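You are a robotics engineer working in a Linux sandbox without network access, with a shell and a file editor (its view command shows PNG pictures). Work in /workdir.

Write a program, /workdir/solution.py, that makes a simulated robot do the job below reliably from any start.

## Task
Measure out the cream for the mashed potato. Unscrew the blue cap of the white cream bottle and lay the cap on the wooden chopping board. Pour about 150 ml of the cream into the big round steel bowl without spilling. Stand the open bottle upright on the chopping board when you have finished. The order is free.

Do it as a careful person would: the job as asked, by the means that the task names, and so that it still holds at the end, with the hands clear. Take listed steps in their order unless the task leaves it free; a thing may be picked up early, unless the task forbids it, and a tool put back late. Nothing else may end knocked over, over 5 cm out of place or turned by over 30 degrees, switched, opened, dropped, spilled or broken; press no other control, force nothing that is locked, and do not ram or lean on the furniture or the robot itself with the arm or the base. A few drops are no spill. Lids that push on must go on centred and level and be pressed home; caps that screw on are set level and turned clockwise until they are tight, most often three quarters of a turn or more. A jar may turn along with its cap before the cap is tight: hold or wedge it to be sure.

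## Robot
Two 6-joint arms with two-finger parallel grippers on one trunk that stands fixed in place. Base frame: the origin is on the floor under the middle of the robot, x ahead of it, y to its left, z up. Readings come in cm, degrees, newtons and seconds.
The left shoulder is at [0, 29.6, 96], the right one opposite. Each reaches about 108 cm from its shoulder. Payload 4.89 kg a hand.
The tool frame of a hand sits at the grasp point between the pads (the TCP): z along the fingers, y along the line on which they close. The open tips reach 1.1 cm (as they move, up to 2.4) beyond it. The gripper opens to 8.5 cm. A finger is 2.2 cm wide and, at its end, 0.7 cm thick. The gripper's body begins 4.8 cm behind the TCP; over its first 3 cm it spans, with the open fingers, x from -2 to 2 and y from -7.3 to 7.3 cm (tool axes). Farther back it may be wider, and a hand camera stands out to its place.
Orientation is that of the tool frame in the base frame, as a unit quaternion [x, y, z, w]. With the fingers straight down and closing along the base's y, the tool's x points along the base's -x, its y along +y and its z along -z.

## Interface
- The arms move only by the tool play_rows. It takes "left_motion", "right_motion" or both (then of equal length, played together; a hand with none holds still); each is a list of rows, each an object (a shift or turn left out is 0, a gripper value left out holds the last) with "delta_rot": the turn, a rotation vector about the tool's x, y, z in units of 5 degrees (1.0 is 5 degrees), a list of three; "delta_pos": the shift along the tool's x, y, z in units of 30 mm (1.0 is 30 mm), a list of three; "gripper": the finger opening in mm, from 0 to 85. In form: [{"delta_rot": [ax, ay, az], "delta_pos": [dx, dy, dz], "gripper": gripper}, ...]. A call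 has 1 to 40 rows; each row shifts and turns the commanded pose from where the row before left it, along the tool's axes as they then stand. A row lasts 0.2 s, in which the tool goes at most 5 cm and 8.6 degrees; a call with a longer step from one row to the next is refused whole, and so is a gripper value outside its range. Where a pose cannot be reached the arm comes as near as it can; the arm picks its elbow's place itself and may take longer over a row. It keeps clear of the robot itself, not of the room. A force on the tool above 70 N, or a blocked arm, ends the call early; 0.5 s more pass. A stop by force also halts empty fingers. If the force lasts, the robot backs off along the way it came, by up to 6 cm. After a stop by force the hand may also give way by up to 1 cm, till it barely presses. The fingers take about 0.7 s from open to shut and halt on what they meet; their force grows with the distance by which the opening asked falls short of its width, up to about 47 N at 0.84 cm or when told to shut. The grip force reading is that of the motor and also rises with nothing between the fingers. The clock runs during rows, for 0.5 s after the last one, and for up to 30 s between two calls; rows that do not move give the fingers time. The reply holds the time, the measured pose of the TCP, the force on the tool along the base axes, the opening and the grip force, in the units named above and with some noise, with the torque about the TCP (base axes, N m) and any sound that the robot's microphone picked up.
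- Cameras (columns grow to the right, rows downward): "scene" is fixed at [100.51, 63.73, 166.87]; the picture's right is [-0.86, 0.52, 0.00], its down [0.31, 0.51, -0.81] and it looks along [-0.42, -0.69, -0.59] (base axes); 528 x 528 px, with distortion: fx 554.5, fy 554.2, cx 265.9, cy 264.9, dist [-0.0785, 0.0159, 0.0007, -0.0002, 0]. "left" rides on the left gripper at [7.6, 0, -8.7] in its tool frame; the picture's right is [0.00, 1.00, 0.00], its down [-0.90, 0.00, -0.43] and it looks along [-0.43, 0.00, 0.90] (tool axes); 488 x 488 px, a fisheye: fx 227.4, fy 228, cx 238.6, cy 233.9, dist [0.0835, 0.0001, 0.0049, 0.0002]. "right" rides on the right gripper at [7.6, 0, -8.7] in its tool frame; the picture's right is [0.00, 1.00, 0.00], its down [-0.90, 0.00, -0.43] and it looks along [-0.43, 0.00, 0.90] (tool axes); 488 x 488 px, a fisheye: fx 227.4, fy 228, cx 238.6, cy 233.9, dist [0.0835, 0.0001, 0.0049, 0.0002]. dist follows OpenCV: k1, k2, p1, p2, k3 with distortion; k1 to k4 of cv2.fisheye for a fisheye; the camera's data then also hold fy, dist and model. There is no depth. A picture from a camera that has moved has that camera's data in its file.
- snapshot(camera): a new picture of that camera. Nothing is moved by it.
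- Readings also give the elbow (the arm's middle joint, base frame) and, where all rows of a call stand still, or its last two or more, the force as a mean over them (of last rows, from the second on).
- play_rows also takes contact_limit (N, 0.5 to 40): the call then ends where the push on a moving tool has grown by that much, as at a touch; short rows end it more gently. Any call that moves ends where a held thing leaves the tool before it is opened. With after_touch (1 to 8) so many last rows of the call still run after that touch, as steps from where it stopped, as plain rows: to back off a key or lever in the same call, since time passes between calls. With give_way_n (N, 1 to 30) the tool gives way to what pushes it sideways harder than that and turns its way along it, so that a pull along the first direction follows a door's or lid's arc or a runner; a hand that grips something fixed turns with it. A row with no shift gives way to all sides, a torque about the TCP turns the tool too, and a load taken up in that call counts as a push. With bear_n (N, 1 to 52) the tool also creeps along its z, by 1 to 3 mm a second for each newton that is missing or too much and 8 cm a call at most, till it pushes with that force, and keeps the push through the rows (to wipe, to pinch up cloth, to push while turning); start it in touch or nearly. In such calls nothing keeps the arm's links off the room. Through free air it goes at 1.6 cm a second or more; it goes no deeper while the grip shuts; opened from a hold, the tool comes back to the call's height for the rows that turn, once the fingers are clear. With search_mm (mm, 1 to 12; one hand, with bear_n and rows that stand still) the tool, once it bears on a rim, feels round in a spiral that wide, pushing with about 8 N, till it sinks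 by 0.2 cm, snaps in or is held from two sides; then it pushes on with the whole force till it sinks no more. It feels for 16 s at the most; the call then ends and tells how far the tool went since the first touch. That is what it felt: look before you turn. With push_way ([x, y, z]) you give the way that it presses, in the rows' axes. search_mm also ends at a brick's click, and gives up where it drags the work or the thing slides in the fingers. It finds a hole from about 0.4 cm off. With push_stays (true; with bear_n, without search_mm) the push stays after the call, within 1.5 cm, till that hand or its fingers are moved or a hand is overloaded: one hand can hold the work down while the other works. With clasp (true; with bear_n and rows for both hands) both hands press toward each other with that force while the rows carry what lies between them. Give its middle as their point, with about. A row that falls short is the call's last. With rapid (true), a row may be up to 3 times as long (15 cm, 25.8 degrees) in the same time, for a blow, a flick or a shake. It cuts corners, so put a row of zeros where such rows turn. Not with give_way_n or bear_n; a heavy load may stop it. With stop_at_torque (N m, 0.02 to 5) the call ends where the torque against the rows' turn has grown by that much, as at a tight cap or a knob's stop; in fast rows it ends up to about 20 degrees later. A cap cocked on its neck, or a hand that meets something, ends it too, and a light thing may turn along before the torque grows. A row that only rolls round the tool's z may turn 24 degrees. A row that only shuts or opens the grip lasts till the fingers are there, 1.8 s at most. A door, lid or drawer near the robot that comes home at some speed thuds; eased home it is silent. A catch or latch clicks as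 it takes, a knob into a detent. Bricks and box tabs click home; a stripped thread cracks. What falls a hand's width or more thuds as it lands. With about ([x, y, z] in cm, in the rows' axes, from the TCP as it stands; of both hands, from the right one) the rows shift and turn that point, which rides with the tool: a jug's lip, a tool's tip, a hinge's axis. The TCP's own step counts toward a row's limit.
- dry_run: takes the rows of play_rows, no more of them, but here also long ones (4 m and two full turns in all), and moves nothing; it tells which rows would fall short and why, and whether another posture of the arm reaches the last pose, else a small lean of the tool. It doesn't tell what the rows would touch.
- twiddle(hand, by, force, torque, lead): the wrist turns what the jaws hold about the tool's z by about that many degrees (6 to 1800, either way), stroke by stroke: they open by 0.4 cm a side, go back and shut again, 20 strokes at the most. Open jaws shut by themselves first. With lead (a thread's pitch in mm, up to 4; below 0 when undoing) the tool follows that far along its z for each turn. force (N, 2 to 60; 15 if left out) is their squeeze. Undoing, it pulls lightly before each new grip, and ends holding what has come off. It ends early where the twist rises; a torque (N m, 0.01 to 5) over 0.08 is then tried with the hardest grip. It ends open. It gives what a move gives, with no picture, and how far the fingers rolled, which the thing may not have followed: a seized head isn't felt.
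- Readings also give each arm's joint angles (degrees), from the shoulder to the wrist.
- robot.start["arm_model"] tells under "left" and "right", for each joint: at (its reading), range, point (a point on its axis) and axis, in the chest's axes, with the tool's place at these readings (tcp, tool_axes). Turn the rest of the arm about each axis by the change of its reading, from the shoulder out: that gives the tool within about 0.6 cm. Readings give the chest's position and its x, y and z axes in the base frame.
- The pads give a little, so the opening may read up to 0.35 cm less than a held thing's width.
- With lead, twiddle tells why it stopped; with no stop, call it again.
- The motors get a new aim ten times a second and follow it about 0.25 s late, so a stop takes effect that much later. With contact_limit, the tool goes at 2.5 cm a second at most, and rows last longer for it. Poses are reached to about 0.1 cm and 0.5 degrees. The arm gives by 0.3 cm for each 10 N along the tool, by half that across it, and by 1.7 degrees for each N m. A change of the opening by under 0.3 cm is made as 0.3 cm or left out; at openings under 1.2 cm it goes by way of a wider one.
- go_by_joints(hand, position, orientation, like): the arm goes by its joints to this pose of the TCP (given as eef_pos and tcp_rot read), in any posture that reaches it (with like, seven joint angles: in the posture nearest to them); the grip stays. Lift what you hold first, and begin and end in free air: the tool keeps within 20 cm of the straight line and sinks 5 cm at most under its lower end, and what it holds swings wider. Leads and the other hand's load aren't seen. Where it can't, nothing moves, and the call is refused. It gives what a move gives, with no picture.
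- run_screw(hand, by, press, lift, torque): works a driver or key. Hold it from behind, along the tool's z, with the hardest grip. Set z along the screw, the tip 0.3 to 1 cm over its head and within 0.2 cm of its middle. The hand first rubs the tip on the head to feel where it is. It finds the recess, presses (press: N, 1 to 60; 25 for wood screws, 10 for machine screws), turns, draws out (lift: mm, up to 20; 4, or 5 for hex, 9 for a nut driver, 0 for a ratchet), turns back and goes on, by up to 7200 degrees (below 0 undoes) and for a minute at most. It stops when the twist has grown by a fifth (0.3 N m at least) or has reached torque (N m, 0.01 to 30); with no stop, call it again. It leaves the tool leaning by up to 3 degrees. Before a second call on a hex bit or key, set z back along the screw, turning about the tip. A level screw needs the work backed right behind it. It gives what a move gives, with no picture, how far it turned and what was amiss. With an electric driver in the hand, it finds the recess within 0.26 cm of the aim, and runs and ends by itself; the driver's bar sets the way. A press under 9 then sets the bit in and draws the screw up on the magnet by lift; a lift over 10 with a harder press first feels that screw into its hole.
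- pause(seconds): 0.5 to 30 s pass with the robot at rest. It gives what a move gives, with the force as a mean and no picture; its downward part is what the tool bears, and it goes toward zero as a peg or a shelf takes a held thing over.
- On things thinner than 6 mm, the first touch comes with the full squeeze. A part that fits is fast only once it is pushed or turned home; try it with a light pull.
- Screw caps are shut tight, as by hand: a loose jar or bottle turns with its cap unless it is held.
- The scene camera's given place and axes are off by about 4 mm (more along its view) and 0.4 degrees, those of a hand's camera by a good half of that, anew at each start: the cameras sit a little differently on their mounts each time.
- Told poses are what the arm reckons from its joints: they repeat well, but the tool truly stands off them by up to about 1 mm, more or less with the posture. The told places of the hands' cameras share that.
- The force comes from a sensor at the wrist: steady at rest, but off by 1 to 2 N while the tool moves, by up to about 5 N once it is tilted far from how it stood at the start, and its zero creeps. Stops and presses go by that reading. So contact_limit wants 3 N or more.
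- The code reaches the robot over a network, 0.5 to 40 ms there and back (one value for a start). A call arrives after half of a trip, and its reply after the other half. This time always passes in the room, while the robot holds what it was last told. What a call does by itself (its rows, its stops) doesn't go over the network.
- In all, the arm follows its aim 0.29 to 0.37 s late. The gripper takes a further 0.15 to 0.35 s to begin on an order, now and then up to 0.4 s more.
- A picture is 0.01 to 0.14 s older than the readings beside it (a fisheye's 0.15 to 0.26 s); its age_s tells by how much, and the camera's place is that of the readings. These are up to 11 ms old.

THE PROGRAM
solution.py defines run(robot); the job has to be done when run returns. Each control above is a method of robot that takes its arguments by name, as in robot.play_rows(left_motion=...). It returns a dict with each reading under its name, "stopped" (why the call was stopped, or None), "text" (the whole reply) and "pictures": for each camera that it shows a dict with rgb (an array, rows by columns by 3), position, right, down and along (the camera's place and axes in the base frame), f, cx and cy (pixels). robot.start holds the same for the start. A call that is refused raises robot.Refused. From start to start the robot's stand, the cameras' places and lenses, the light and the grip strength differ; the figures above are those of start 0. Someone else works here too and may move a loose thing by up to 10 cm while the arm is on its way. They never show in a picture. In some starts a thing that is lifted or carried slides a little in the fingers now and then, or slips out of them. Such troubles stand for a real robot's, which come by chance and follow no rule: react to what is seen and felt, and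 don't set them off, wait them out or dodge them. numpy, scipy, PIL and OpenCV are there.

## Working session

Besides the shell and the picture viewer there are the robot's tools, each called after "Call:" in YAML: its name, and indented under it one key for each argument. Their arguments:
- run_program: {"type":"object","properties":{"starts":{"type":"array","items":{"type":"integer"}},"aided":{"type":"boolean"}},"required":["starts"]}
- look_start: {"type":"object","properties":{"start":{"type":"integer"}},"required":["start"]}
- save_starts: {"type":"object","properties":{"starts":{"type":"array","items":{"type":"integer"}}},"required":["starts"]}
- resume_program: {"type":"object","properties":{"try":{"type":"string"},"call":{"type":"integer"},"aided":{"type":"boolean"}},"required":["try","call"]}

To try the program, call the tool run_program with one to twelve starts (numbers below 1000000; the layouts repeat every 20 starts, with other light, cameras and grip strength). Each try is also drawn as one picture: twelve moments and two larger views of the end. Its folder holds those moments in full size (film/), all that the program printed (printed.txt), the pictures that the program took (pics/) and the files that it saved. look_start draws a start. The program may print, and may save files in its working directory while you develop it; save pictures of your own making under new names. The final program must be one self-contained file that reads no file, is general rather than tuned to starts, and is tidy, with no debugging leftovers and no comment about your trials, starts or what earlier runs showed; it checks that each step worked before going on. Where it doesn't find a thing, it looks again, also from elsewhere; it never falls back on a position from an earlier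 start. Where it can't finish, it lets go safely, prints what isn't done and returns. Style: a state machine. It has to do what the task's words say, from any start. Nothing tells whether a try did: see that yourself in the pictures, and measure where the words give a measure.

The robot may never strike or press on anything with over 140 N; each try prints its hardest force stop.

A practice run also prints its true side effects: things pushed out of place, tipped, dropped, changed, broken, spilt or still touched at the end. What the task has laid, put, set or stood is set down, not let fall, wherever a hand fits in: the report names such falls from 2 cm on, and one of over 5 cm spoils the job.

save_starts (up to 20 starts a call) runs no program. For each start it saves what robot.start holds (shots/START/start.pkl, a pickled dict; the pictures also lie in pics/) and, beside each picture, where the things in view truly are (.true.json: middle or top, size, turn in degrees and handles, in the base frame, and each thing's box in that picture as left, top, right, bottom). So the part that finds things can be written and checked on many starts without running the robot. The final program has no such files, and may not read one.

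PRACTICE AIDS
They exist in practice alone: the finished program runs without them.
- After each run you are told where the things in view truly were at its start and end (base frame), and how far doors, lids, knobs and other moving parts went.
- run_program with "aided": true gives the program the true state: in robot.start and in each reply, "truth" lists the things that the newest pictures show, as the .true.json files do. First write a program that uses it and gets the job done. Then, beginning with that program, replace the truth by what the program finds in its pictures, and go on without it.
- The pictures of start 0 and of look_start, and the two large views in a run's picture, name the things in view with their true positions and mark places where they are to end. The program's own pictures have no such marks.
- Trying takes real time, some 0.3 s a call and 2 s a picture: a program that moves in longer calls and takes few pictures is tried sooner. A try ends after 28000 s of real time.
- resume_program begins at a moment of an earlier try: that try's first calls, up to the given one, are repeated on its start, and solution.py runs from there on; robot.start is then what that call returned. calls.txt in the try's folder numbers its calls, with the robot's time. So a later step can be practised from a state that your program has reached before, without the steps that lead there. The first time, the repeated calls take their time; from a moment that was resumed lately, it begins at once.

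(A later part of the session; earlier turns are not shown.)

```bash
cd /workdir && cat dev/vis.py
```

```text
import cv2
import numpy as np
from scipy.ndimage import gaussian_filter1d, map_coordinates
from scipy.optimize import least_squares, minimize
from scipy.signal import fftconvolve
from scipy.spatial.transform import Rotation

# Sizes of the things (cm).
BOTTLE_HEIGHT, BOTTLE_RADIUS, NECK_RADIUS = 17.4, 3.45, 2.55
SHOULDER_HEIGHTS = (12.7, 15.2)
CAP_RADIUS, CAP_HEIGHT, CAPPED_HEIGHT = 3.15, 1.4, 17.7
BOWL_RADIUS, BOWL_HEIGHT = 14.7, 11.8
BOARD_LENGTH, BOARD_WIDTH, BOARD_HEIGHT = 43.6, 31.5, 3.3
MILL_RADIUS, MILL_HEIGHT = 2.7, 14.6
UP = np.array([0.0, 0.0, 1.0])


def circle(count):
    angle = np.arange(count) * 2 * np.pi / count
    return np.stack([np.cos(angle), np.sin(angle), np.zeros(count)], axis=1)


class View:
    """A picture with its camera's model."""

    def __init__(self, picture):
        self.rgb = np.asarray(picture["rgb"], np.float32)
        self.position = np.array(picture["position"], float)
        self.axes = np.array([picture["right"], picture["down"], picture["along"]], float)
        self.focal = np.array([picture["f"], picture.get("fy", picture["f"])], float)
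        self.centre = np.array([picture["cx"], picture["cy"]], float)
        self.dist = np.array(picture.get("dist", np.zeros(5)), float)
        self.fisheye = picture.get("model") == "fisheye"

    def project(self, points):
        local = (np.asarray(points, float) - self.position) @ self.axes.T
        xy, depth = local[..., :2], local[..., 2]
        k = self.dist
        if self.fisheye:
            off = np.maximum(np.linalg.norm(xy, axis=-1), 1e-9)
            angle = np.arctan2(off, depth)
            a2 = angle ** 2
            bent = angle * (1 + a2 * (k[0] + a2 * (k[1] + a2 * (k[2] + a2 * k[3]))))
            flat = xy * (bent / off)[..., None]
        else:
            x, y = np.moveaxis(xy / np.maximum(depth, 1e-3)[..., None], -1, 0)
            r2 = np.minimum(x * x + y * y, 2.0)
            gain = 1 + r2 * (k[0] + r2 * (k[1] + r2 * k[4]))
            flat = np.stack([x * gain + 2 * k[2] * x * y + k[3] * (r2 + 2 * x * x),
                             y * gain + 2 * k[3] * x * y + k[2] * (r2 + 2 * y * y)], axis=-1)
        return flat * self.focal + self.centre

    def rays(self, pixels):
        matrix = np.array([[self.focal[0], 0, self.centre[0]], [0, self.focal[1], self.centre[1]], [0, 0, 1]])
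        undo = cv2.fisheye.undistortPoints if self.fisheye else cv2.undistortPoints
        flat = undo(np.asarray(pixels, float).reshape(-1, 1, 2), matrix, self.dist).reshape(-1, 2)
        ways = np.c_[flat, np.ones(len(flat))] @ self.axes
        return ways / np.linalg.norm(ways, axis=1, keepdims=True)

    def sample(self, points, image=None):
        """The picture's values at a 2-D array of points, and which of these lie in view."""
        pixels = self.project(points).astype(np.float32)
        height, width = self.rgb.shape[:2]
        seen = (pixels > 2).all(-1) & (pixels < [width - 3, height - 3]).all(-1)
        if self.fisheye:
            seen &= np.linalg.norm(pixels - self.centre, axis=-1) < 1.15 * self.focal[0]
        values = cv2.remap(self.rgb if image is None else image, pixels, None, cv2.INTER_LINEAR,
                           borderMode=cv2.BORDER_REPLICATE)
        return values, seen


def level_grid(centre, reach, height, step):
    """Points of a level square: rows run along x, columns along y."""
    offsets = np.arange(-reach, reach + step / 2, step)
    x, y = np.meshgrid(centre[0] + offsets, centre[1] + offsets, indexing="ij")
    return np.stack([x, y, np.full_like(x, height)], axis=-1)


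# ---- the cap

DIRECTIONS = circle(24)[:, :2]
CAP_EDGES = np.vstack([CAP_RADIUS * circle(48), CAP_RADIUS * circle(48) - CAP_HEIGHT * UP])


def blue_outlines(view):
    """How far each deep blue patch reaches in each of DIRECTIONS."""
    red, green, blue = np.moveaxis(cv2.GaussianBlur(view.rgb, (0, 0), 0.7), -1, 0)
    other = np.maximum(red, green)
    mask = ((blue > 1.36 * other + 5) & (green < 1.6 * red + 12)).astype(np.uint8)
    mask = cv2.morphologyEx(mask, cv2.MORPH_CLOSE, np.ones((3, 3), np.uint8))
    mask = cv2.morphologyEx(mask, cv2.MORPH_OPEN, np.ones((3, 3), np.uint8))
    outlines = []
    for contour in cv2.findContours(mask, cv2.RETR_EXTERNAL, cv2.CHAIN_APPROX_NONE)[0]:
        area = cv2.contourArea(contour)
        if area > 60 and area > 0.7 * cv2.contourArea(cv2.convexHull(contour)):
            outlines.append((contour[:, 0] @ DIRECTIONS.T).max(0))
    return outlines


def outline_gap(view, outline, top):
    """The gap (cm) between an outline and that of a level cap whose top's middle is at `top`."""
    reach = (view.project(top + CAP_EDGES) @ DIRECTIONS.T).max(0)
    return (reach - outline) * np.linalg.norm(top - view.position) / view.focal[0]


def fit_cap(sights, guess):
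    fit = least_squares(lambda top: np.concatenate([outline_gap(v, o, top) for v, o in sights]),
                        guess, loss="soft_l1", f_scale=0.15, max_nfev=30)
    return fit.x, float(np.sqrt(np.mean(fit.fun ** 2)))


def cap_candidates(view):
    """(misfit, top, outline) of each blue patch that has the cap's shape, placed by its size."""
    found = []
    for outline in blue_outlines(view):
        middle = 2 * outline @ DIRECTIONS / len(DIRECTIONS)
        width = (outline[:12] + outline[12:]).max()
        distance = 2 * CAP_RADIUS * view.focal[0] / width
        top, misfit = fit_cap([(view, outline)], view.position + distance * view.rays(middle)[0])
        found.append((misfit, top, outline))
    return sorted(found, key=lambda item: item[0])


def locate_cap(views, allowed, near=None):
    """The middle of the cap's top from all views that agree on it, or None."""
    found = [(misfit, top, view, outline) for view in views for misfit, top, outline in cap_candidates(view)
             if misfit < 0.3 and allowed(top)]
    best = None
    for misfit, top, view, outline in found:
        sights = [(view, outline)]
        for other in views:
            if other is view:
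                continue
            pairs = [(fit_cap([sights[0], (other, o)], top)[1], k) for k, (_, _, v, o) in enumerate(found) if v is other]
            if pairs and min(pairs)[0] < 0.7:
                sights.append(found[min(pairs)[1]][2:])
        rank = misfit - len(sights) + (0 if near is None else 0.01 * np.linalg.norm(top - near))
        if best is None or rank < best[0]:
            best = (rank, sights, top)
    return None if best is None else fit_cap(best[1], best[2])[0]


# ---- edges: the open bottle, the bowl's rim, the mills

def edge_field(image, blur, floor):
    """Edges as complex numbers: size 0 to 1, angle twice that of the edge's normal (from rows to columns)."""
    smooth = cv2.GaussianBlur(np.log(image + 25), (0, 0), blur)
    slope = (cv2.Sobel(smooth, cv2.CV_32F, 0, 1) + 1j * cv2.Sobel(smooth, cv2.CV_32F, 1, 0)) / 8
    return (slope ** 2).mean(-1) / ((np.abs(slope) ** 2).mean(-1) + floor ** 2)


# Straight edges of an open finger's pad in the tool frame; the other finger mirrors them.
PAD_EDGES = np.array([[(-1.1, 4.25, -2.2), (-1.1, 4.25, 0.3)], [(1.1, 4.97, -0.4), (1.1, 4.97, 0.5)],
                      [(1.1, 4.35, 0.62), (1.1, 4.87, 0.62)], [(0.6, 4.25, 0.95), (-0.5, 4.25, 0.95)]])


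def mount_error(view, tcp, axes):
    """How far a hand's camera truly sits from its told place (tool axes), seen from its own open pads."""
    edges = np.vstack([PAD_EDGES, PAD_EDGES * [1, -1, 1]])
    points = edges[:, :1] + np.linspace(0, 1, 8)[:, None] * (edges[:, 1:] - edges[:, :1])
    field = edge_field(view.rgb, 1.0, 0.08)

    def scores(errors):
        pixels = view.project(tcp + (points - errors[:, None, None]) @ axes.T)
        tangent = np.gradient(pixels[..., 1] + 1j * pixels[..., 0], axis=2)
        values = map_coordinates(field, [pixels[..., 1], pixels[..., 0]], order=1)
        return -(values * np.exp(-2j * np.angle(tangent))).real.mean((1, 2))

    ticks = np.arange(-8, 9) * 0.1
    errors = np.stack(np.meshgrid(ticks, ticks, ticks), axis=-1).reshape(-1, 3)
    first = errors[np.argmax(scores(errors))]
    fit = minimize(lambda error: -scores(error[None])[0], first, method="Nelder-Mead",
                   options={"initial_simplex": first + np.vstack([np.zeros(3), 0.05 * np.eye(3)]), "xatol": 0.005})
    return fit.x, -fit.fun


def bottle_outline(view, feet):
    """Pixel curves (left side, right side, mouth) of the upper part of open bottles upright on `feet`."""
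    heights = np.r_[np.linspace(8.5, 12.2, 8), np.linspace(12.7, BOTTLE_HEIGHT, 16)]
    radii = np.interp(heights, SHOULDER_HEIGHTS, (BOTTLE_RADIUS, NECK_RADIUS))
    toward = view.position - feet
    facing = np.arctan2(toward[:, 1], toward[:, 0])[:, None]
    graze = np.arccos(np.minimum(radii / np.linalg.norm(toward[:, :2], axis=1)[:, None], 0.99))
    sweep = np.linspace(-1.0, 1.0, 18)
    curves = []
    for angle, radius, height in ((facing - graze, radii, heights), (facing + graze, radii, heights),
                                  (facing + sweep, NECK_RADIUS, BOTTLE_HEIGHT)):
        offsets = np.stack([radius * np.cos(angle), radius * np.sin(angle), height + 0 * angle], axis=-1)
        curves.append(view.project(feet[:, None] + offsets))
    return curves


def fit_bottle(view, guess, axes, reach):
    """The foot of the open bottle, searched within `reach` along `axes` from a guess, and its score (0 to 1)."""
    foot, score = np.array(guess, float), 0.0
    scale = view.focal[0] / np.linalg.norm((foot - view.position)[:2])
    step = max(0.25, (np.prod(np.maximum(reach, 0.3)) * 8 / 6000) ** (1 / 3))
    for span, step in ((np.array(reach, float), step), (1.5 * step * np.ones(3), 0.3 * step)):
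        field = edge_field(view.rgb, float(np.clip(0.35 * step * scale, 1.0, 3.0)), 0.006)
        ticks = [np.arange(-int(s / step), int(s / step) + 1) * step for s in span]
        feet = foot + np.stack(np.meshgrid(*ticks), axis=-1).reshape(-1, 3) @ np.asarray(axes)
        scores = []
        for curve in bottle_outline(view, feet):
            tangent = np.gradient(curve[..., 1] + 1j * curve[..., 0], axis=1)
            column, row = np.moveaxis(np.clip(np.rint(curve).astype(int), 0, np.array(field.shape[::-1]) - 1), -1, 0)
            scores.append(-(field[row, column] * np.exp(-2j * np.angle(tangent))).real.mean(1))
        scores = np.mean(scores, axis=0)
        foot, score = feet[np.argmax(scores)], float(scores.max())
    return foot, score


def ring_scores(view, grid, radii):
    """For each point of a level grid: how well edges run round it at these radii (0 to 1)."""
    step = grid[1, 0, 0] - grid[0, 0, 0]
    image, seen = view.sample(grid)
    half = int(max(radii) / step) + 3
    offsets = np.arange(-half, half + 1) * step
    place = offsets[:, None] + 1j * offsets[None, :]
    ring = sum(np.exp(-0.5 * ((np.abs(place) - radius) / (0.7 * step)) ** 2) for radius in radii)
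    kernel = ring * np.exp(-2j * np.angle(place)) / ring.sum()
    return fftconvolve(seen * edge_field(image, 1.0, 0.02), kernel, mode="same").real


def find_bowl(view, around, reach, counter):
    """The middle of the bowl's rim and its score (0 to 1)."""
    grid = level_grid(around, reach + BOWL_RADIUS, counter + BOWL_HEIGHT, 0.3)
    score = ring_scores(view, grid, [BOWL_RADIUS - 0.1, BOWL_RADIUS - 1.1])
    best = np.unravel_index(np.argmax(score), score.shape)
    return grid[best], float(score[best])


def fit_rim(view, rim):
    """The rim's middle in all three axes, from its outer edge; None if too little of that is seen."""
    ways = circle(120)
    radii = np.arange(BOWL_RADIUS - 0.55, BOWL_RADIUS + 0.8, 0.03)
    for _ in range(3):
        values, seen = view.sample(rim + radii[None, :, None] * ways[:, None, :])
        fall = -gaussian_filter1d(values.mean(-1), 2.5, axis=1, order=1, mode="nearest")
        at = np.argmax(fall, axis=1)
        good = seen.all(1) & (at > 1) & (at < len(radii) - 2) & (fall.max(1) > 0.8)
        if good.sum() < 40:
            return None
        rays = view.rays(view.project(rim + radii[at, None][good] * ways[good]))

        def gaps(middle):
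            points = view.position + rays * ((middle[2] - view.position[2]) / rays[:, 2:])
            return np.linalg.norm(points - middle, axis=1) - BOWL_RADIUS

        fit = least_squares(gaps, rim, loss="cauchy", f_scale=0.06)
        rim = fit.x
    return rim if (np.abs(fit.fun) < 0.15).sum() >= 35 else None


def find_mills(view, bottle, counter):
    """The middles of the mills' round tops near the bottle."""
    grid = level_grid(bottle, 30, counter + MILL_HEIGHT, 0.2)
    score = ring_scores(view, grid, [MILL_RADIUS - 0.1])
    score[np.linalg.norm(grid[..., :2] - bottle[:2], axis=-1) < BOTTLE_RADIUS + MILL_RADIUS - 1] = 0
    mills = []
    while score.max() > 0.3 and len(mills) < 4:
        mills.append((grid[np.unravel_index(np.argmax(score), score.shape)],score.max()))
        score[np.linalg.norm(grid - mills[-1][0], axis=-1) < 2 * MILL_RADIUS - 0.5] = 0
    return mills


# ---- the board

def wood_likeness(view):
    """0 to 1 for each pixel: how much more orange it is than the grey things in the picture."""
    red, green, blue = np.moveaxis(cv2.GaussianBlur(view.rgb, (0, 0), 1.0) + 12, -1, 0)
    warmth = np.log(red / blue)
    grey = np.percentile(warmth[green > np.percentile(green, 60)], 25)
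    return (np.clip((warmth - grey - 0.15) / 0.25, 0, 1) * (green > 0.9 * blue)).astype(np.float32)


def find_board(view, around, reach, counter):
    """The middle of the board's top, the way of its length (to the left), and its score (0 to 1)."""
    step = 0.5
    grid = level_grid(around, reach + 30, counter + BOARD_HEIGHT, step)
    wood, seen = view.sample(grid, wood_likeness(view))
    evidence = (wood - 0.35) * seen
    offsets = np.arange(-60, 61) * step
    x, y = np.meshgrid(offsets, offsets, indexing="ij")
    best = None
    for turn in np.radians(np.arange(0, 180, 3)):
        along, across = x * np.cos(turn) + y * np.sin(turn), y * np.cos(turn) - x * np.sin(turn)
        shape = ((np.abs(along) < BOARD_LENGTH / 2) & (np.abs(across) < BOARD_WIDTH / 2)).astype(np.float32)
        score = cv2.filter2D(evidence, -1, shape / (0.65 * shape.sum()), borderType=cv2.BORDER_CONSTANT)
        if best is None or score.max() > best[2]:
            best = (grid[np.unravel_index(np.argmax(score), score.shape)],
                    np.array([np.cos(turn), np.sin(turn), 0.0]), float(score.max()))
    return best


# ---- the cream in the bowl

POOL_DEPTH = 10.2       # of the pool's surface under the rim


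def yellowness(view):
    smooth = cv2.GaussianBlur(view.rgb, (0, 0), 0.7) + 10
    return np.log(smooth[..., 1] / smooth[..., 2])


def pool_area(view, empty, rim):
    """The area (cm2) of the bowl's floor that has turned yellower than in the view of the empty bowl."""
    step = 0.15
    grid = level_grid(rim, 10, rim[2] - POOL_DEPTH, step)
    change = view.sample(grid, yellowness(view))[0] - empty.sample(grid, yellowness(empty))[0]
    change = cv2.GaussianBlur(change, (0, 0), 2.0)
    off = np.linalg.norm(grid[..., :2] - rim[:2], axis=-1)
    change -= np.percentile(change[off > 9], 25)
    mask = (change > max(0.04, 0.45 * change[off < 6].max())) & (off < 10)
    mask = cv2.morphologyEx(mask.astype(np.uint8), cv2.MORPH_OPEN, np.ones((5, 5), np.uint8))
    contours = cv2.findContours(mask, cv2.RETR_EXTERNAL, cv2.CHAIN_APPROX_SIMPLE)[0]
    return max((cv2.contourArea(cv2.convexHull(c)) for c in contours), default=0.0) * step ** 2


def pool_radius(view, rim):
    """The radius of the round pool, where yellow gives way to steel, and the share of its edge that fits."""
    ways = circle(360)
    radii = np.arange(3.5, 11.0, 0.04)
    middle = rim - POOL_DEPTH * UP
    values = view.sample(middle + radii[None, :, None] * ways[:, None, :], yellowness(view))[0]
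    values = gaussian_filter1d(values, 3.0, axis=0, mode="wrap")[::5]
    ways = ways[::5]
    fall = -gaussian_filter1d(values, 5.0, axis=1, order=1, mode="nearest")
    edge = np.full(len(ways), radii[np.argmax(gaussian_filter1d(fall.mean(0), 5.0))])
    terms = np.c_[np.ones(len(ways)), ways[:, :2]]
    for window in (1.0, 0.6):
        found = radii[np.argmax(np.where(np.abs(radii - edge[:, None]) < window, fall, -1), axis=1)]
        fit = least_squares(lambda c: terms @ c - found, [edge.mean(), 0, 0], loss="soft_l1", f_scale=0.12)
        edge = terms @ fit.x
    return float(fit.x[0]), float(np.mean(np.abs(fit.fun) < 0.25))
```

```bash
cd /workdir && cat dev/base.py && cat dev/e4.py && cat dev/e3.py
```

```text
import numpy as np, time, pickle
from scipy.spatial.transform import Rotation as Rot
np.set_printoptions(precision=3,suppress=True,linewidth=200)
def side(az,pitch=0,camup=True):
    a,p=np.radians([az,pitch])
    z=np.array([np.cos(a)*np.cos(p),np.sin(a)*np.cos(p),-np.sin(p)])
    y=np.array([-np.sin(a),np.cos(a),0])*(-1 if camup else 1)
    return np.c_[np.cross(y,z),y,z]
def down(yaw=0):
    return Rot.from_euler('z',yaw,degrees=True).as_matrix()@np.diag([-1.,1,-1])
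class B:
    def __init__(s,robot):
        s.r=robot; s.last=robot.start; s.log=[]
    def pose(s,h):
        return np.array(s.last[h+'_eef_pos']),Rot.from_quat(s.last[h+'_tcp_rot']).as_matrix()
    def call(s,name,verbose=False,**k):
        r=getattr(s.r,name)(**k)
        if 'left_eef_pos' in r: s.last=r
        s.log.append((name,{kk:v for kk,v in k.items()},{kk:v for kk,v in r.items()}))
        if verbose: print('---',name,list(r.keys()),list(r.get('pictures',{}).keys()),'\n',r['text'])
        elif r.get('stopped'): print('STOP',name,r['stopped'])
        return r
    def rows(s,p0,R0,poses,step=3.0,ang=6.0,grip=None):
        out=[]
        for p1,R1 in poses:
            rv=Rot.from_matrix(R0.T@R1).as_rotvec(degrees=True)
            n=max(1,int(np.ceil(max(np.linalg.norm(p1-p0)/step,np.linalg.norm(rv)/ang))))
            R=R0
            for i in range(n):
                row={'delta_pos':list(R.T@(p1-p0)/n/3),'delta_rot':list(rv/n/5)}
                if grip is not None: row['gripper']=grip
                out.append(row); R=R@Rot.from_rotvec(rv/n,degrees=True).as_matrix()
            p0,R0=np.array(p1,float),R1
        return out
    def move(s,h,p,R=None,step=3.0,ang=6.0,grip=None,verbose=False,**k):
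        p0,R0=s.pose(h)
        if R is None: R=R0
        rows=s.rows(p0,R0,[(np.array(p,float),R)],step,ang,grip)
        for i in range(0,len(rows),40):
            r=s.call('play_rows',verbose,**{h+'_motion':rows[i:i+40]},**k)
            if r['stopped']: break
        pp,RR=s.pose(h)
        print('move',h,np.array(p),'err',pp-p,Rot.from_matrix(RR@R.T).as_rotvec(degrees=True),'t',r['time'],'F',r[h+'_contact_force'],'q',r[h+'_joint angles'])
        return r
    def grip(s,h,w,verbose=False):
        r=s.call('play_rows',verbose,**{h+'_motion':[{'gripper':w}]})
        print('grip',h,r[h+'_width'],r[h+'_finger_force'],r[h+'_contact_force'],r[h+'_torque'],r['time'])
        return r
    def save(s):
        pickle.dump(s.log,open('log.pkl','wb'))
def things(r):
    return {t['name']:t for t in (r['truth']['things'] if isinstance(r['truth'],dict) else r['truth'])}
def both(b,L=None,Rr=None,step=4.0,ang=8.0):
    rows={}
    for h,w in (('left',L),('right',Rr)):
        if w is not None: rows[h+'_motion']=b.rows(*b.pose(h),[(np.array(p,float),R) for p,R in w],step,ang)
    n=max(map(len,rows.values()))
    for k in rows: rows[k]+= [{}]*(n-len(rows[k]))
    for i in range(0,n,40): b.call('play_rows',**{k:v[i:i+40] for k,v in rows.items()})
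def run(robot):
    b=B(robot); known={}
    def look(tag,*cams):
        for c in cams:
            r=b.call('snapshot',camera=c)
            for n,t in things(r).items():
                p=t.get('centre',t.get('top')); key=(tuple(p),t.get('yaw'),t.get('tilt'))
                if n in known and known[n]!=key and 'foil' not in n: print('  T',tag,n,known[n],'->',key)
                known[n]=key
        print(tag,'t',b.last['time'],'L',b.last['left_eef_pos'],b.last['left_width'],b.last['left_contact_force'])
        return np.array(known['cream cap'][0])
    for n,t in things(robot.start).items(): known[n]=(tuple(t.get('centre',t.get('top'))),t.get('yaw'),t.get('tilt'))
    both(b,[([40,14,128],down(0))],[([58,-34,130],down(0))])
    c=look('survey','right','scene')
    az=[-25,-10,5,20][int(robot.start['left_eef_pos'][0]*100)%4]; print('az',az)
    R=side(-15)
    b.call('go_by_joints',hand='left',position=[48,8,122],orientation=list(Rot.from_matrix(R).as_quat()),like=[27,10,0,90,80,-90,0])
    c=look('flip','scene')
    R=side(az)
    for i in range(3):
        g=np.array([c[0],c[1],98.0])
        both(b,[(g-R[:,2]*14+[0,0,8],R),(g-R[:,2]*14,R)] if i==0 else [(g-R[:,2]*14,R)],[(c+[-4,-4,17],side(0,80,False))])
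        c2=look('pre','left','right','scene')
        if np.linalg.norm(c2-c)<0.5: break
        c=c2
    print(b.r.dry_run(right_motion=b.rows(*b.pose('right'),[(np.array([90,10,108.]),down(0))],50,90)))
    b.move('left',g-R[:,2]*7,R)
    c2=look('near','left')
    if np.linalg.norm(c2-c)>0.5: b.save(); return
    b.move('left',g,R,step=1.5)
    c2=look('at','left')
    b.grip('left',0)
    look('gripped','left','right')
    b.move('left',g+[0,0,3],R,step=1.5)
    look('lift','left')
    both(b,[(g+[-4,0,16],R),([66,30,114],side(-15))],[([55,-34,130],down(0))],step=2.5,ang=5)
    look('bowl','left','scene')
    b.move('left',[66,30,114],side(-15)@Rot.from_euler('z',30,degrees=True).as_matrix())
    look('tilt','left')
    b.move('left',[66,30,114],side(-15))
    b.move('left',g+[-4,0,16],R,step=2.5)
    look('back','left')
    b.move('left',g+[0,0,3],R,step=2.5)
    b.move('left',g-[0,0,1],R,step=.5,contact_limit=5)
    look('down','left','scene')
    b.grip('left',85)
    b.save()
def tilt(R,a):
    return R@Rot.from_euler('z',a,degrees=True).as_matrix()
def run(robot):
    b=B(robot)
    p,R=b.pose('right')
    b.move('right',p+[0,0,4],step=1)
    b.move('right',[68,-42,112],down(90))
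    b.move('right',[68,-42,97])
    b.move('right',[68,-42,93],step=0.5,contact_limit=4)
    b.grip('right',80)
    b.move('right',[68,-42,116],down(0))
    p,R=b.pose('left'); R=side(-15)
    b.move('left',p+[-1,0,3],R,step=0.7)
    b.move('left',[62,-6,112],R,step=1.5)
    R=side(-10)
    C=np.array([68,22,0.])
    def at(a):
        Rt=tilt(R,a); lip=Rt@[10.4,2.6,0]
        t=C-2.5*R[:,1]-lip; t[2]=111.5
        return t,Rt
    b.move('left',*at(0),step=1.5)
    b.move('right',[62,-10,118],side(75,60))
    b.move('right',[65.4,11.5,112.5],side(75,45))
    b.call('snapshot',camera='right')
    for a in (20,40,50,55,58,61,64,67,70,72,74,76,78,80,82,84,86,88,90):
        b.move('left',*at(a),step=1.5,ang=3 if a<45 else 1)
        if a>=50:
            r=b.call('snapshot',camera='right')
            r=b.call('pause',seconds=2); print('W',a,r['time'],r['left_mean force'],r['left_torque'],r['left_width'],r['left_finger_force'])
            r=b.call('snapshot',camera='right')
            if a in (64,76,86): b.call('snapshot',camera='left'); b.call('snapshot',camera='scene')
    print(r['truth'])
    b.save()
```

```bash
cd /workdir && cat dev/kin.py dev/load.py dev/mont.py dev/crop.py dev/t5.py; ls runs/004_start0 runs/004_start0/pics | head -120; cat runs/004_start0/printed.txt | cut -c1-260 | tail -70
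```

```text
import numpy as np, pickle
from scipy.spatial.transform import Rotation as Rot
IDX=[0,1,3,4,5,6]
class Kin:
    def __init__(s,m,chest=(0,0,96)):
        s.at=np.array(m['at'])[IDX]; s.ax=np.array(m['axis'])[IDX]; s.ax/=np.linalg.norm(s.ax,axis=1)[:,None]
        s.pt=np.array(m['point'])[IDX]+chest; s.rng=np.array(m['range'])[IDX]
        s.tcp=np.array(m['tcp'])+chest; s.R=np.array(m['tool_axes']).T
    def fk(s,q):
        R=np.eye(3); t=np.zeros(3); pts=[]; axs=[]
        for i in range(6):
            pts.append(R@s.pt[i]+t); axs.append(R@s.ax[i])
            r=Rot.from_rotvec(s.ax[i]*np.radians(q[i]-s.at[i])).as_matrix()
            t=t+R@(s.pt[i]-r@s.pt[i]); R=R@r
        return R@s.tcp+t,R@s.R,np.array(pts),np.array(axs)
    def ik(s,p,R,q):
        q=np.array(q,float)
        for it in range(100):
            pp,RR,pts,axs=s.fk(q)
            e=np.r_[p-pp,30*Rot.from_matrix(R@RR.T).as_rotvec()]
            if np.linalg.norm(e)<1e-3: return q,True
            J=np.vstack([np.cross(axs,pp-pts).T,30*axs.T])
            dq=np.degrees(np.linalg.solve(J.T@J+0.5*np.eye(6),J.T@e))
            q+=dq*min(1,15/np.abs(dq).max())
        return q,False
def side(az,pitch,camup):
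    a,p=np.radians([az,pitch])
    z=np.array([np.cos(a)*np.cos(p),np.sin(a)*np.cos(p),-np.sin(p)])
    y=np.array([-np.sin(a),np.cos(a),0])*(-1 if camup else 1)
    return np.c_[np.cross(y,z),y,z]
if __name__=='__main__':
    np.set_printoptions(precision=1,suppress=True,linewidth=200)
    d=pickle.load(open('shots/0/start.pkl','rb'))
    for h in ['left','right']:
        k=Kin(d['arm_model'][h])
        for pitch in [0,20]:
          for az in [-30,0,30]:
            for p in [(65.8,-5,98.5),(68,15,112),(63,-24,102)]:
                q=k.at.copy()
                q,ok=k.ik(np.array(p),side(az,50,False),q)
                q,ok=k.ik(np.array(p),side(az,pitch,False),q)
                pts=k.fk(q)[2]
                print(h,pitch,az,p,ok,q,'elbow',pts[2],'w1',pts[3],'w2',pts[4])
import json,glob,sys,os,pickle
import numpy as np
from PIL import Image
def pic(f):
    d=json.load(open(f[:-4]+'.json')); d['rgb']=np.array(Image.open(f).convert('RGB')); return d
import sys
from PIL import Image, ImageDraw
out=sys.argv[1]; cols=int(sys.argv[2]); W=int(sys.argv[3]); fs=sys.argv[4:]
rows=(len(fs)+cols-1)//cols
im=Image.new('RGB',(W*cols,W*rows))
for i,f in enumerate(fs):
    a=Image.open(f).convert('RGB').resize((W,W),Image.LANCZOS)
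    p=f.split('/'); ImageDraw.Draw(a).text((3,3),(p[1] if len(p)>2 else '')+' '+p[-1],fill=(255,255,0))
    im.paste(a,((i%cols)*W,(i//cols)*W))
im.save(out)
import sys
from PIL import Image, ImageDraw
out=sys.argv[1]; cols=int(sys.argv[2]); W=int(sys.argv[3]); box=tuple(map(int,sys.argv[4].split(','))); fs=sys.argv[5:]
H=int(W*(box[3]-box[1])/(box[2]-box[0]))
rows=(len(fs)+cols-1)//cols
im=Image.new('RGB',(W*cols,H*rows))
for i,f in enumerate(fs):
    a=Image.open(f).convert('RGB').crop(box).resize((W,H),Image.BICUBIC)
    ImageDraw.Draw(a).text((3,3),f.split('/')[1]+' '+f.split('/')[-1],fill=(255,255,0))
    im.paste(a,((i%cols)*W,(i//cols)*H))
im.save(out)
import sys,time; sys.path.insert(0,'dev')
import vis
from vis import *; from load import *
np.set_printoptions(precision=2,suppress=True,linewidth=220)
D=[]
for s in range(20):
    d=pickle.load(open(f'shots/{s}/start.pkl','rb'))
    for h in ('left','right'):
        D.append((View(d['pictures'][h]),np.array(d[h+'_eef_pos']),Rotation.from_quat(d[h+'_tcp_rot']).as_matrix()))
for it in range(3):
    E=[mount_error(*x) for x in D]; e=np.array([x[0] for x in E]); print('mean',e.mean(0),'sd',e.std(0),'score',np.mean([x[1] for x in E]).round(3),np.min([x[1] for x in E]).round(3))
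    m=np.median(e,0)*[1,0,1]; e=e-m; vis.PAD_EDGES-=m
    F=[edge_field(v.rgb,1.0,0.08) for v,_,_ in D]
    for k in range(4):
        def sc(dd):
            ed=vis.PAD_EDGES[k]+dd.reshape(2,3); ed=np.array([ed,ed*[1,-1,1]]); pts=ed[:,:1]+np.linspace(0,1,8)[:,None]*(ed[:,1:]-ed[:,:1]); t=0
            for (v,p,R),f,er in zip(D,F,e):
                px=v.project(p+(pts-er)@R.T); tg=np.gradient(px[...,1]+1j*px[...,0],axis=1)
                t+=(map_coordinates(f,[px[...,1],px[...,0]],order=1)*np.exp(-2j*np.angle(tg))).real.mean()
            return t/40
        ax=[1,1,2,1][k]
        def ex(x): dd=np.zeros((2,3)); dd[:,ax]=x; return dd
        g=[(sc(ex([a,b])),a,b) for a in np.arange(-.2,.21,.025) for b in np.arange(-.2,.21,.025)]
        r=min(g); vis.PAD_EDGES[k]+=ex(r[1:]); print(k,round(r[0],2),end='; ')
print(); print(vis.PAD_EDGES.round(2).tolist())
for s in range(1,9):
    T={t['name']:t for t in json.load(open(f'shots/{s}/pics/000_scene.true.json'))['things']}
    cap=np.array(T['cream cap']['centre'])+[0,0,.7]
    log=pickle.load(open(f'runs/005_start{s}/log.pkl','rb')); V={'left':[],'right':[]}
    for n,k,r in log:
        if 'left_eef_pos' in r: last=r
        if n=='snapshot' and k['camera'] in V:
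            h=k['camera']; V[h].append((View(r['pictures'][h]),np.array(last[h+'_eef_pos']),Rotation.from_quat(last[h+'_tcp_rot']).as_matrix()))
    out=[]
    for h,i in (('left',0),('right',1)):
        e0=mount_error(*D[2*s+i]); es=[mount_error(*x) for x in V[h][:2]]
        out.append(f'{h} {e0[0]} {es[0][0]} {es[1][0]}')
        for v,p,R in V[h]: v.position=v.position+R@np.median([e0[0],es[0][0],es[1][0]],0)
    ok=lambda p:70<p[2]<130 and p[0]>35
    e=lambda vs:(lambda p:None if p is None else p-cap)(locate_cap([x[0] for x in vs],ok))
    L,R=V['left'],V['right']
    print(s,*out); print('    R',e([R[1]]),'RL',e([R[1],L[0]]),'R+near',e([R[1],L[1]]),'near',e([L[1]]))
runs/004_start0:
calls.txt
film
film.png
log.pkl
pics
printed.txt
solution.py

runs/004_start0/pics:
042_right.json
042_right.png
047_right.json
047_right.png
049_right.json
049_right.png
051_right.json
051_right.png
054_right.json
054_right.png
056_right.json
056_right.png
058_right.json
058_right.png
061_right.json
061_right.png
063_right.json
063_right.png
065_right.json
065_right.png
068_right.json
068_right.png
069_left.json
069_left.png
070_scene.json
070_scene.png
072_right.json
072_right.png
074_right.json
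074_right.png
076_right.json
076_right.png
079_right.json
079_right.png
081_right.json
081_right.png
083_right.json
083_right.png
085_right.json
085_right.png
088_right.json
088_right.png
090_right.json
090_right.png
092_right.json
092_right.png
093_left.json
093_left.png
094_scene.json
094_scene.png
096_right.json
096_right.png
098_right.json
098_right.png
100_right.json
100_right.png
103_right.json
103_right.png
105_right.json
105_right.png
107_right.json
107_right.png
109_right.json
109_right.png
112_right.json
112_right.png
114_right.json
114_right.png
116_right.json
116_right.png
117_left.json
117_left.png
118_scene.json
118_scene.png
120_right.json
120_right.png
122_right.json
122_right.png
124_right.json
124_right.png
126_right.json
126_right.png
move right [ 65.8   -8.38 112.47] err [ 0.01  0.   -0.01] [0. 0. 0.] t 57.7 F [0.0, 0.1, -0.3] q [18.0, 25.3, 0.0, 61.4, 86.7, 89.9, -151.8]
move right [ 68 -42 112] err [ 0.05 -0.07  0.02] [-0.162  0.     0.405] t 61.1 F [0.0, 0.3, -0.2] q [-12.5, 15.5, 0.0, 75.5, 91.1, 90.2, -102.9]
move right [ 68 -42  97] err [0.08 0.08 0.07] [-0.081 -0.081  0.081] t 62.9 F [0.0, 0.0, 0.5] q [-12.3, 19.6, 0.0, 92.5, 112.2, 90.2, -102.8]
STOP play_rows stopped in row 7 (right hand): the force on the tool changed by as much as was asked; the commanded pose now lies on the row's line, as far along as the tool got
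move right [ 68 -42  93] err [0.05 0.05 2.09] [ 0.081  0.081 -0.   ] t 64.8 F [0.3, 0.1, 0.5] q [-12.4, 20.7, 0.0, 94.1, 114.8, 90.2, -102.9]
grip right 8.05 0.0 [0.4, 0.1, 0.0] [-0.02, 0.04, 0.0] 66.0
move right [ 68 -42 116] err [-0.06 -0.04 -0.01] [-0.229 -0.344 -0.344] t 69.8 F [0.0, 0.2, -0.2] q [-12.5, 15.3, 0.0, 70.0, 85.7, 90.1, -12.1]
move left [64.86 -8.45 99.98] err [ 0.02 -0.01  0.03] [0.011 0.08  0.218] t 71.4 F [0.0, -0.4, -0.1] q [37.7, 32.2, 0.0, 91.7, 33.9, -112.9, 0.1]
move left [ 62  -6 112] err [-0.03  0.   -0.04] [0.011 0.08  0.218] t 73.8 F [0.2, -0.4, 0.1] q [37.5, 20.1, 0.0, 90.6, 20.7, -112.7, 0.1]
move left [ 68.886  27.023 111.5  ] err [ 0.234  0.067 -0.07 ] [-0.074  0.088 -0.139] t 79.0 F [0.0, -0.6, 0.0] q [-4.1, 4.1, 0.0, 111.4, 25.5, -75.7, 0.1]
move right [ 62 -10 118] err [-0.07  0.01  0.24] [0.542 0.236 0.359] t 83.2 F [0.9, 0.3, 0.5] q [7.1, 8.2, 0.0, 83.3, 103.5, 61.9, 115.0]
move right [ 65.4  11.5 112.5] err [ 0.1  -0.07 -0.07] [-0.28   0.3   -0.279] t 85.4 F [0.3, 0.4, 1.1] q [22.3, 25.8, 0.0, 78.6, 135.2, 56.1, 137.2]
move left [ 69.476  30.371 111.5  ] err [ 0.074 -0.001  0.   ] [ 0.184 -0.121 -0.151] t 87.5 F [0.2, -0.9, 0.3] q [-8.9, 3.7, 0.0, 111.9, 25.6, -70.8, -20.2]
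move left [ 69.941  33.007 111.5  ] err [-0.021 -0.017 -0.02 ] [-0.229 -0.088 -0.146] t 89.5 F [-0.1, -0.6, 0.4] q [-12.6, 3.7, 0.0, 112.0, 25.9, -67.4, -39.8]
move left [ 70.108  33.954 111.5  ] err [-0.058  0.056  0.   ] [0.046 0.086 0.019] t 92.3 F [0.1, -0.8, 0.5] q [-14.0, 3.7, 0.0, 111.8, 25.4, -66.0, -50.0]
W 50 94.9 [0.14, -0.74, 0.35] [0.05, 0.51, 0.06] 6.81 43.1
move left [ 70.172  34.32  111.5  ] err [ 0.048 -0.04   0.02 ] [-0.03   0.238  0.061] t 96.5 F [-0.2, -0.5, 0.3] q [-14.4, 3.9, 0.0, 111.4, 25.0, -65.6, -55.0]
W 55 99.1 [-0.04, -0.52, 0.17] [0.05, 0.49, -0.01] 6.81 43.0
move left [ 70.205  34.505 111.5  ] err [-0.075  0.055  0.04 ] [0.263 0.039 0.019] t 100.6 F [-0.2, -0.6, 0.3] q [-14.7, 3.7, 0.0, 111.7, 25.3, -65.3, -58.3]
W 58 103.2 [-0.02, -0.59, 0.43] [0.06, 0.53, 0.02] 6.81 42.8
move left [ 70.233  34.661 111.5  ] err [ 0.007 -0.001 -0.05 ] [ 0.015 -0.222 -0.022] t 104.4 F [0.7, -0.7, 0.6] q [-14.8, 3.9, 0.0, 111.8, 26.0, -65.2, -61.0]
W 61 107.0 [0.3, -0.65, 0.46] [0.05, 0.55, 0.02] 6.81 43.0
move left [ 70.255  34.79  111.5  ] err [ 0.045 -0.02   0.04 ] [-0.061 -0.134 -0.037] t 108.2 F [0.1, -0.2, 0.3] q [-15.0, 3.9, 0.0, 111.7, 25.8, -65.1, -63.9]
W 64 110.8 [0.02, -0.45, 0.54] [0.05, 0.53, 0.0] 6.81 43.3
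move left [ 70.273  34.89  111.5  ] err [-0.043 -0.03   0.05 ] [0.144 0.135 0.077] t 112.4 F [0.0, -0.1, 0.6] q [-15.1, 3.8, 0.0, 111.6, 25.3, -64.9, -67.1]
W 67 115.0 [0.38, -0.07, 0.44] [0.05, 0.52, -0.04] 6.81 42.5
move left [ 70.286  34.962 111.5  ] err [ 0.014  0.018 -0.01 ] [-0.105  0.124  0.077] t 116.2 F [-0.3, -0.5, 0.4] q [-15.3, 3.9, 0.0, 111.5, 25.3, -64.8, -69.9]
W 70 118.8 [-0.11, -0.46, 0.63] [0.07, 0.55, 0.0] 6.81 42.4
move left [ 70.291  34.994 111.5  ] err [0.029 0.006 0.   ] [ 0.081 -0.173  0.151] t 120.0 F [0.4, -0.4, -0.1] q [-15.3, 4.0, 0.0, 111.6, 25.6, -64.8, -72.1]
W 72 122.6 [0.25, -0.57, 0.07] [0.07, 0.47, -0.02] 6.81 43.3
move left [ 70.295  35.013 111.5  ] err [-0.005 -0.073 -0.02 ] [-0.102 -0.05   0.102] t 123.7 F [0.0, -0.3, 0.2] q [-15.2, 3.9, 0.0, 111.6, 25.5, -64.9, -73.9]
W 74 126.3 [-0.12, -0.46, 0.28] [0.07, 0.5, 0.04] 6.81 43.0
move left [ 70.296  35.019 111.5  ] err [-0.056 -0.029 -0.01 ] [ 0.022  0.413 -0.282] t 127.5 F [0.3, -0.4, 0.4] q [-15.5, 3.9, 0.0, 111.4, 24.8, -64.1, -76.1]
W 76 130.1 [0.31, -0.28, 0.44] [0.09, 0.53, -0.01] 6.81 43.2
move left [ 70.294  35.013 111.5  ] err [0.026 0.067 0.   ] [-0.067 -0.393  0.185] t 131.4 F [0.6, -0.3, 0.3] q [-15.4, 3.9, 0.0, 111.9, 26.3, -64.8, -77.8]
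W 78 134.0 [0.31, -0.41, 0.55] [0.07, 0.48, 0.0] 6.81 43.2
move left [ 70.291  34.993 111.5  ] err [-0.031 -0.003  0.   ] [ 0.111  0.234 -0.39 ] t 135.3 F [0.3, -0.1, 0.8] q [-15.5, 3.9, 0.0, 111.5, 25.1, -64.1, -80.2]
W 80 137.9 [0.3, 0.0, 0.93] [0.07, 0.47, -0.04] 6.81 43.1
move left [ 70.285  34.961 111.5  ] err [-0.015  0.039 -0.04 ] [-0.046  0.125  0.217] t 138.9 F [0.2, 0.0, 1.0] q [-15.2, 3.9, 0.0, 111.6, 25.4, -65.0, -81.9]
W 82 141.5 [0.3, -0.1, 1.22] [0.09, 0.52, -0.09] 6.81 43.1
move left [ 70.277  34.916 111.5  ] err [ 0.043 -0.076 -0.02 ] [-0.102 -0.049  0.124] t 142.7 F [-0.2, -0.2, 1.8] q [-15.0, 4.0, 0.0, 111.7, 25.8, -65.2, -83.9]
W 84 145.3 [-0.2, -0.21, 1.82] [0.08, 0.56, -0.05] 6.81 42.7
move left [ 70.267  34.858 111.5  ] err [-0.037  0.032  0.05 ] [ 0.337 -0.434  0.081] t 146.6 F [0.0, -0.2, 1.5] q [-15.2, 3.8, 0.0, 111.8, 25.9, -64.8, -86.2]
W 86 149.2 [0.14, -0.08, 1.69] [0.1, 0.49, -0.02] 6.81 42.0
move left [ 70.255  34.787 111.5  ] err [ 0.015 -0.047 -0.05 ] [ 0.112  0.102 -0.038] t 150.3 F [0.2, -0.1, 2.0] q [-15.0, 3.9, 0.0, 111.6, 25.4, -65.0, -88.2]
W 88 152.9 [0.06, -0.06, 2.14] [0.1, 0.51, -0.06] 6.81 41.8
move left [ 70.24   34.704 111.5  ] err [0.04  0.066 0.05 ] [0.01  0.114 0.016] t 153.9 F [0.5, -0.2, 2.0] q [-15.0, 3.9, 0.0, 111.5, 25.2, -65.0, -90.1]
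W 90 156.5 [0.23, -0.25, 2.33] [0.11, 0.49, -0.03] 6.81 41.7
[{'name': 'cream bottle', 'centre': [70.0, 33.1, 111.5], 'size': [6.9, 6.9, 17.4], 'yaw': -10.0, 'tilt': 90, 'foot_top_z': [107.7, 115.4]}, {'name': 'steel mixing bowl', 'centre': [68.0, 22.0, 95.9], 'size': [29.4, 29.4, 11.8], 'yaw': 90.0, 'tilt': 0, 'foot_to
```

```bash
cd /workdir && cat shots/0/pics/*scene*.true.json | head -c 3500; ls shots/0 shots/0/pics; nproc; free -g
```

```text
{"time_s": 0.0, "things": [{"name": "cream bottle", "centre": [65.8, -8.5, 98.7], "size": [6.9, 6.9, 17.4], "yaw": 65.0, "tilt": 0, "foot_top_z": [90.0, 107.4], "box": [202, 277, 242, 349]}, {"name": "steel mixing bowl", "centre": [68.0, 22.0, 95.9], "size": [29.4, 29.4, 11.8], "yaw": 90.0, "tilt": 0, "foot_top_z": [90.0, 101.8], "box": [204, 339, 408, 507]}, {"name": "chopping board", "top": [68.0, -34.8, 93.2], "size": [40.0, 28.0], "yaw": 90.0}, {"name": "cream cap", "centre": [65.8, -8.5, 107.0], "size": [6.3, 6.3, 1.4], "yaw": 65.0, "tilt": 0, "foot_top_z": [106.3, 107.7], "box": [202, 256, 239, 284]}]}shots/0:
pics
start.pkl

shots/0/pics:
000_left.json
000_left.png
000_left.true.json
000_right.json
000_right.png
000_right.true.json
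000_scene.json
000_scene.png
000_scene.true.json
2
               total        used        free      shared  buff/cache   available
Mem:               3           0           3           0           0           3
Swap:              0           0           0
```

View /workdir/start0/pics/000_scene.png

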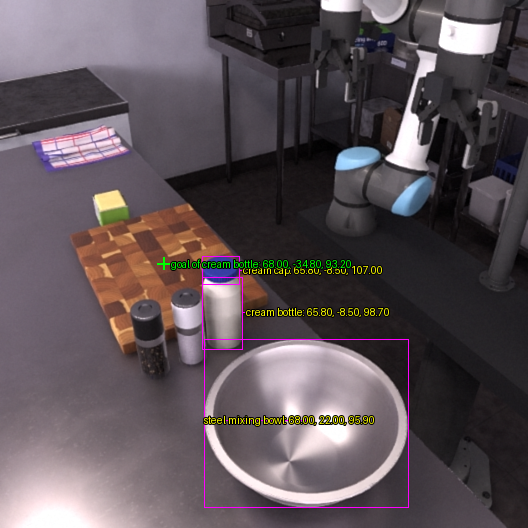

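```bash
cd /workdir && P=runs/004_start0/pics; python dev/mont.py view/m.png 3 488 $P/076_right.png $P/092_right.png $P/098_right.png $P/105_right.png $P/116_right.png $P/126_right.png; cat runs/004_start0/calls.txt | sed -n '85,128p' | cut -c1-100
```

```text
85 137.9 s snapshot
86 138.9 s play_rows
87 138.9 s snapshot
88 141.5 s pause
89 141.5 s snapshot
90 142.7 s play_rows
91 142.8 s snapshot
92 145.3 s pause
93 145.4 s snapshot
94 146.6 s play_rows
95 146.6 s snapshot
96 149.2 s pause
97 149.2 s snapshot
98 149.2 s snapshot
99 149.3 s snapshot
100 150.3 s play_rows
101 150.3 s snapshot
102 152.9 s pause
103 152.9 s snapshot
104 153.9 s play_rows
105 154.0 s snapshot
106 156.5 s pause
107 156.6 s snapshot
```

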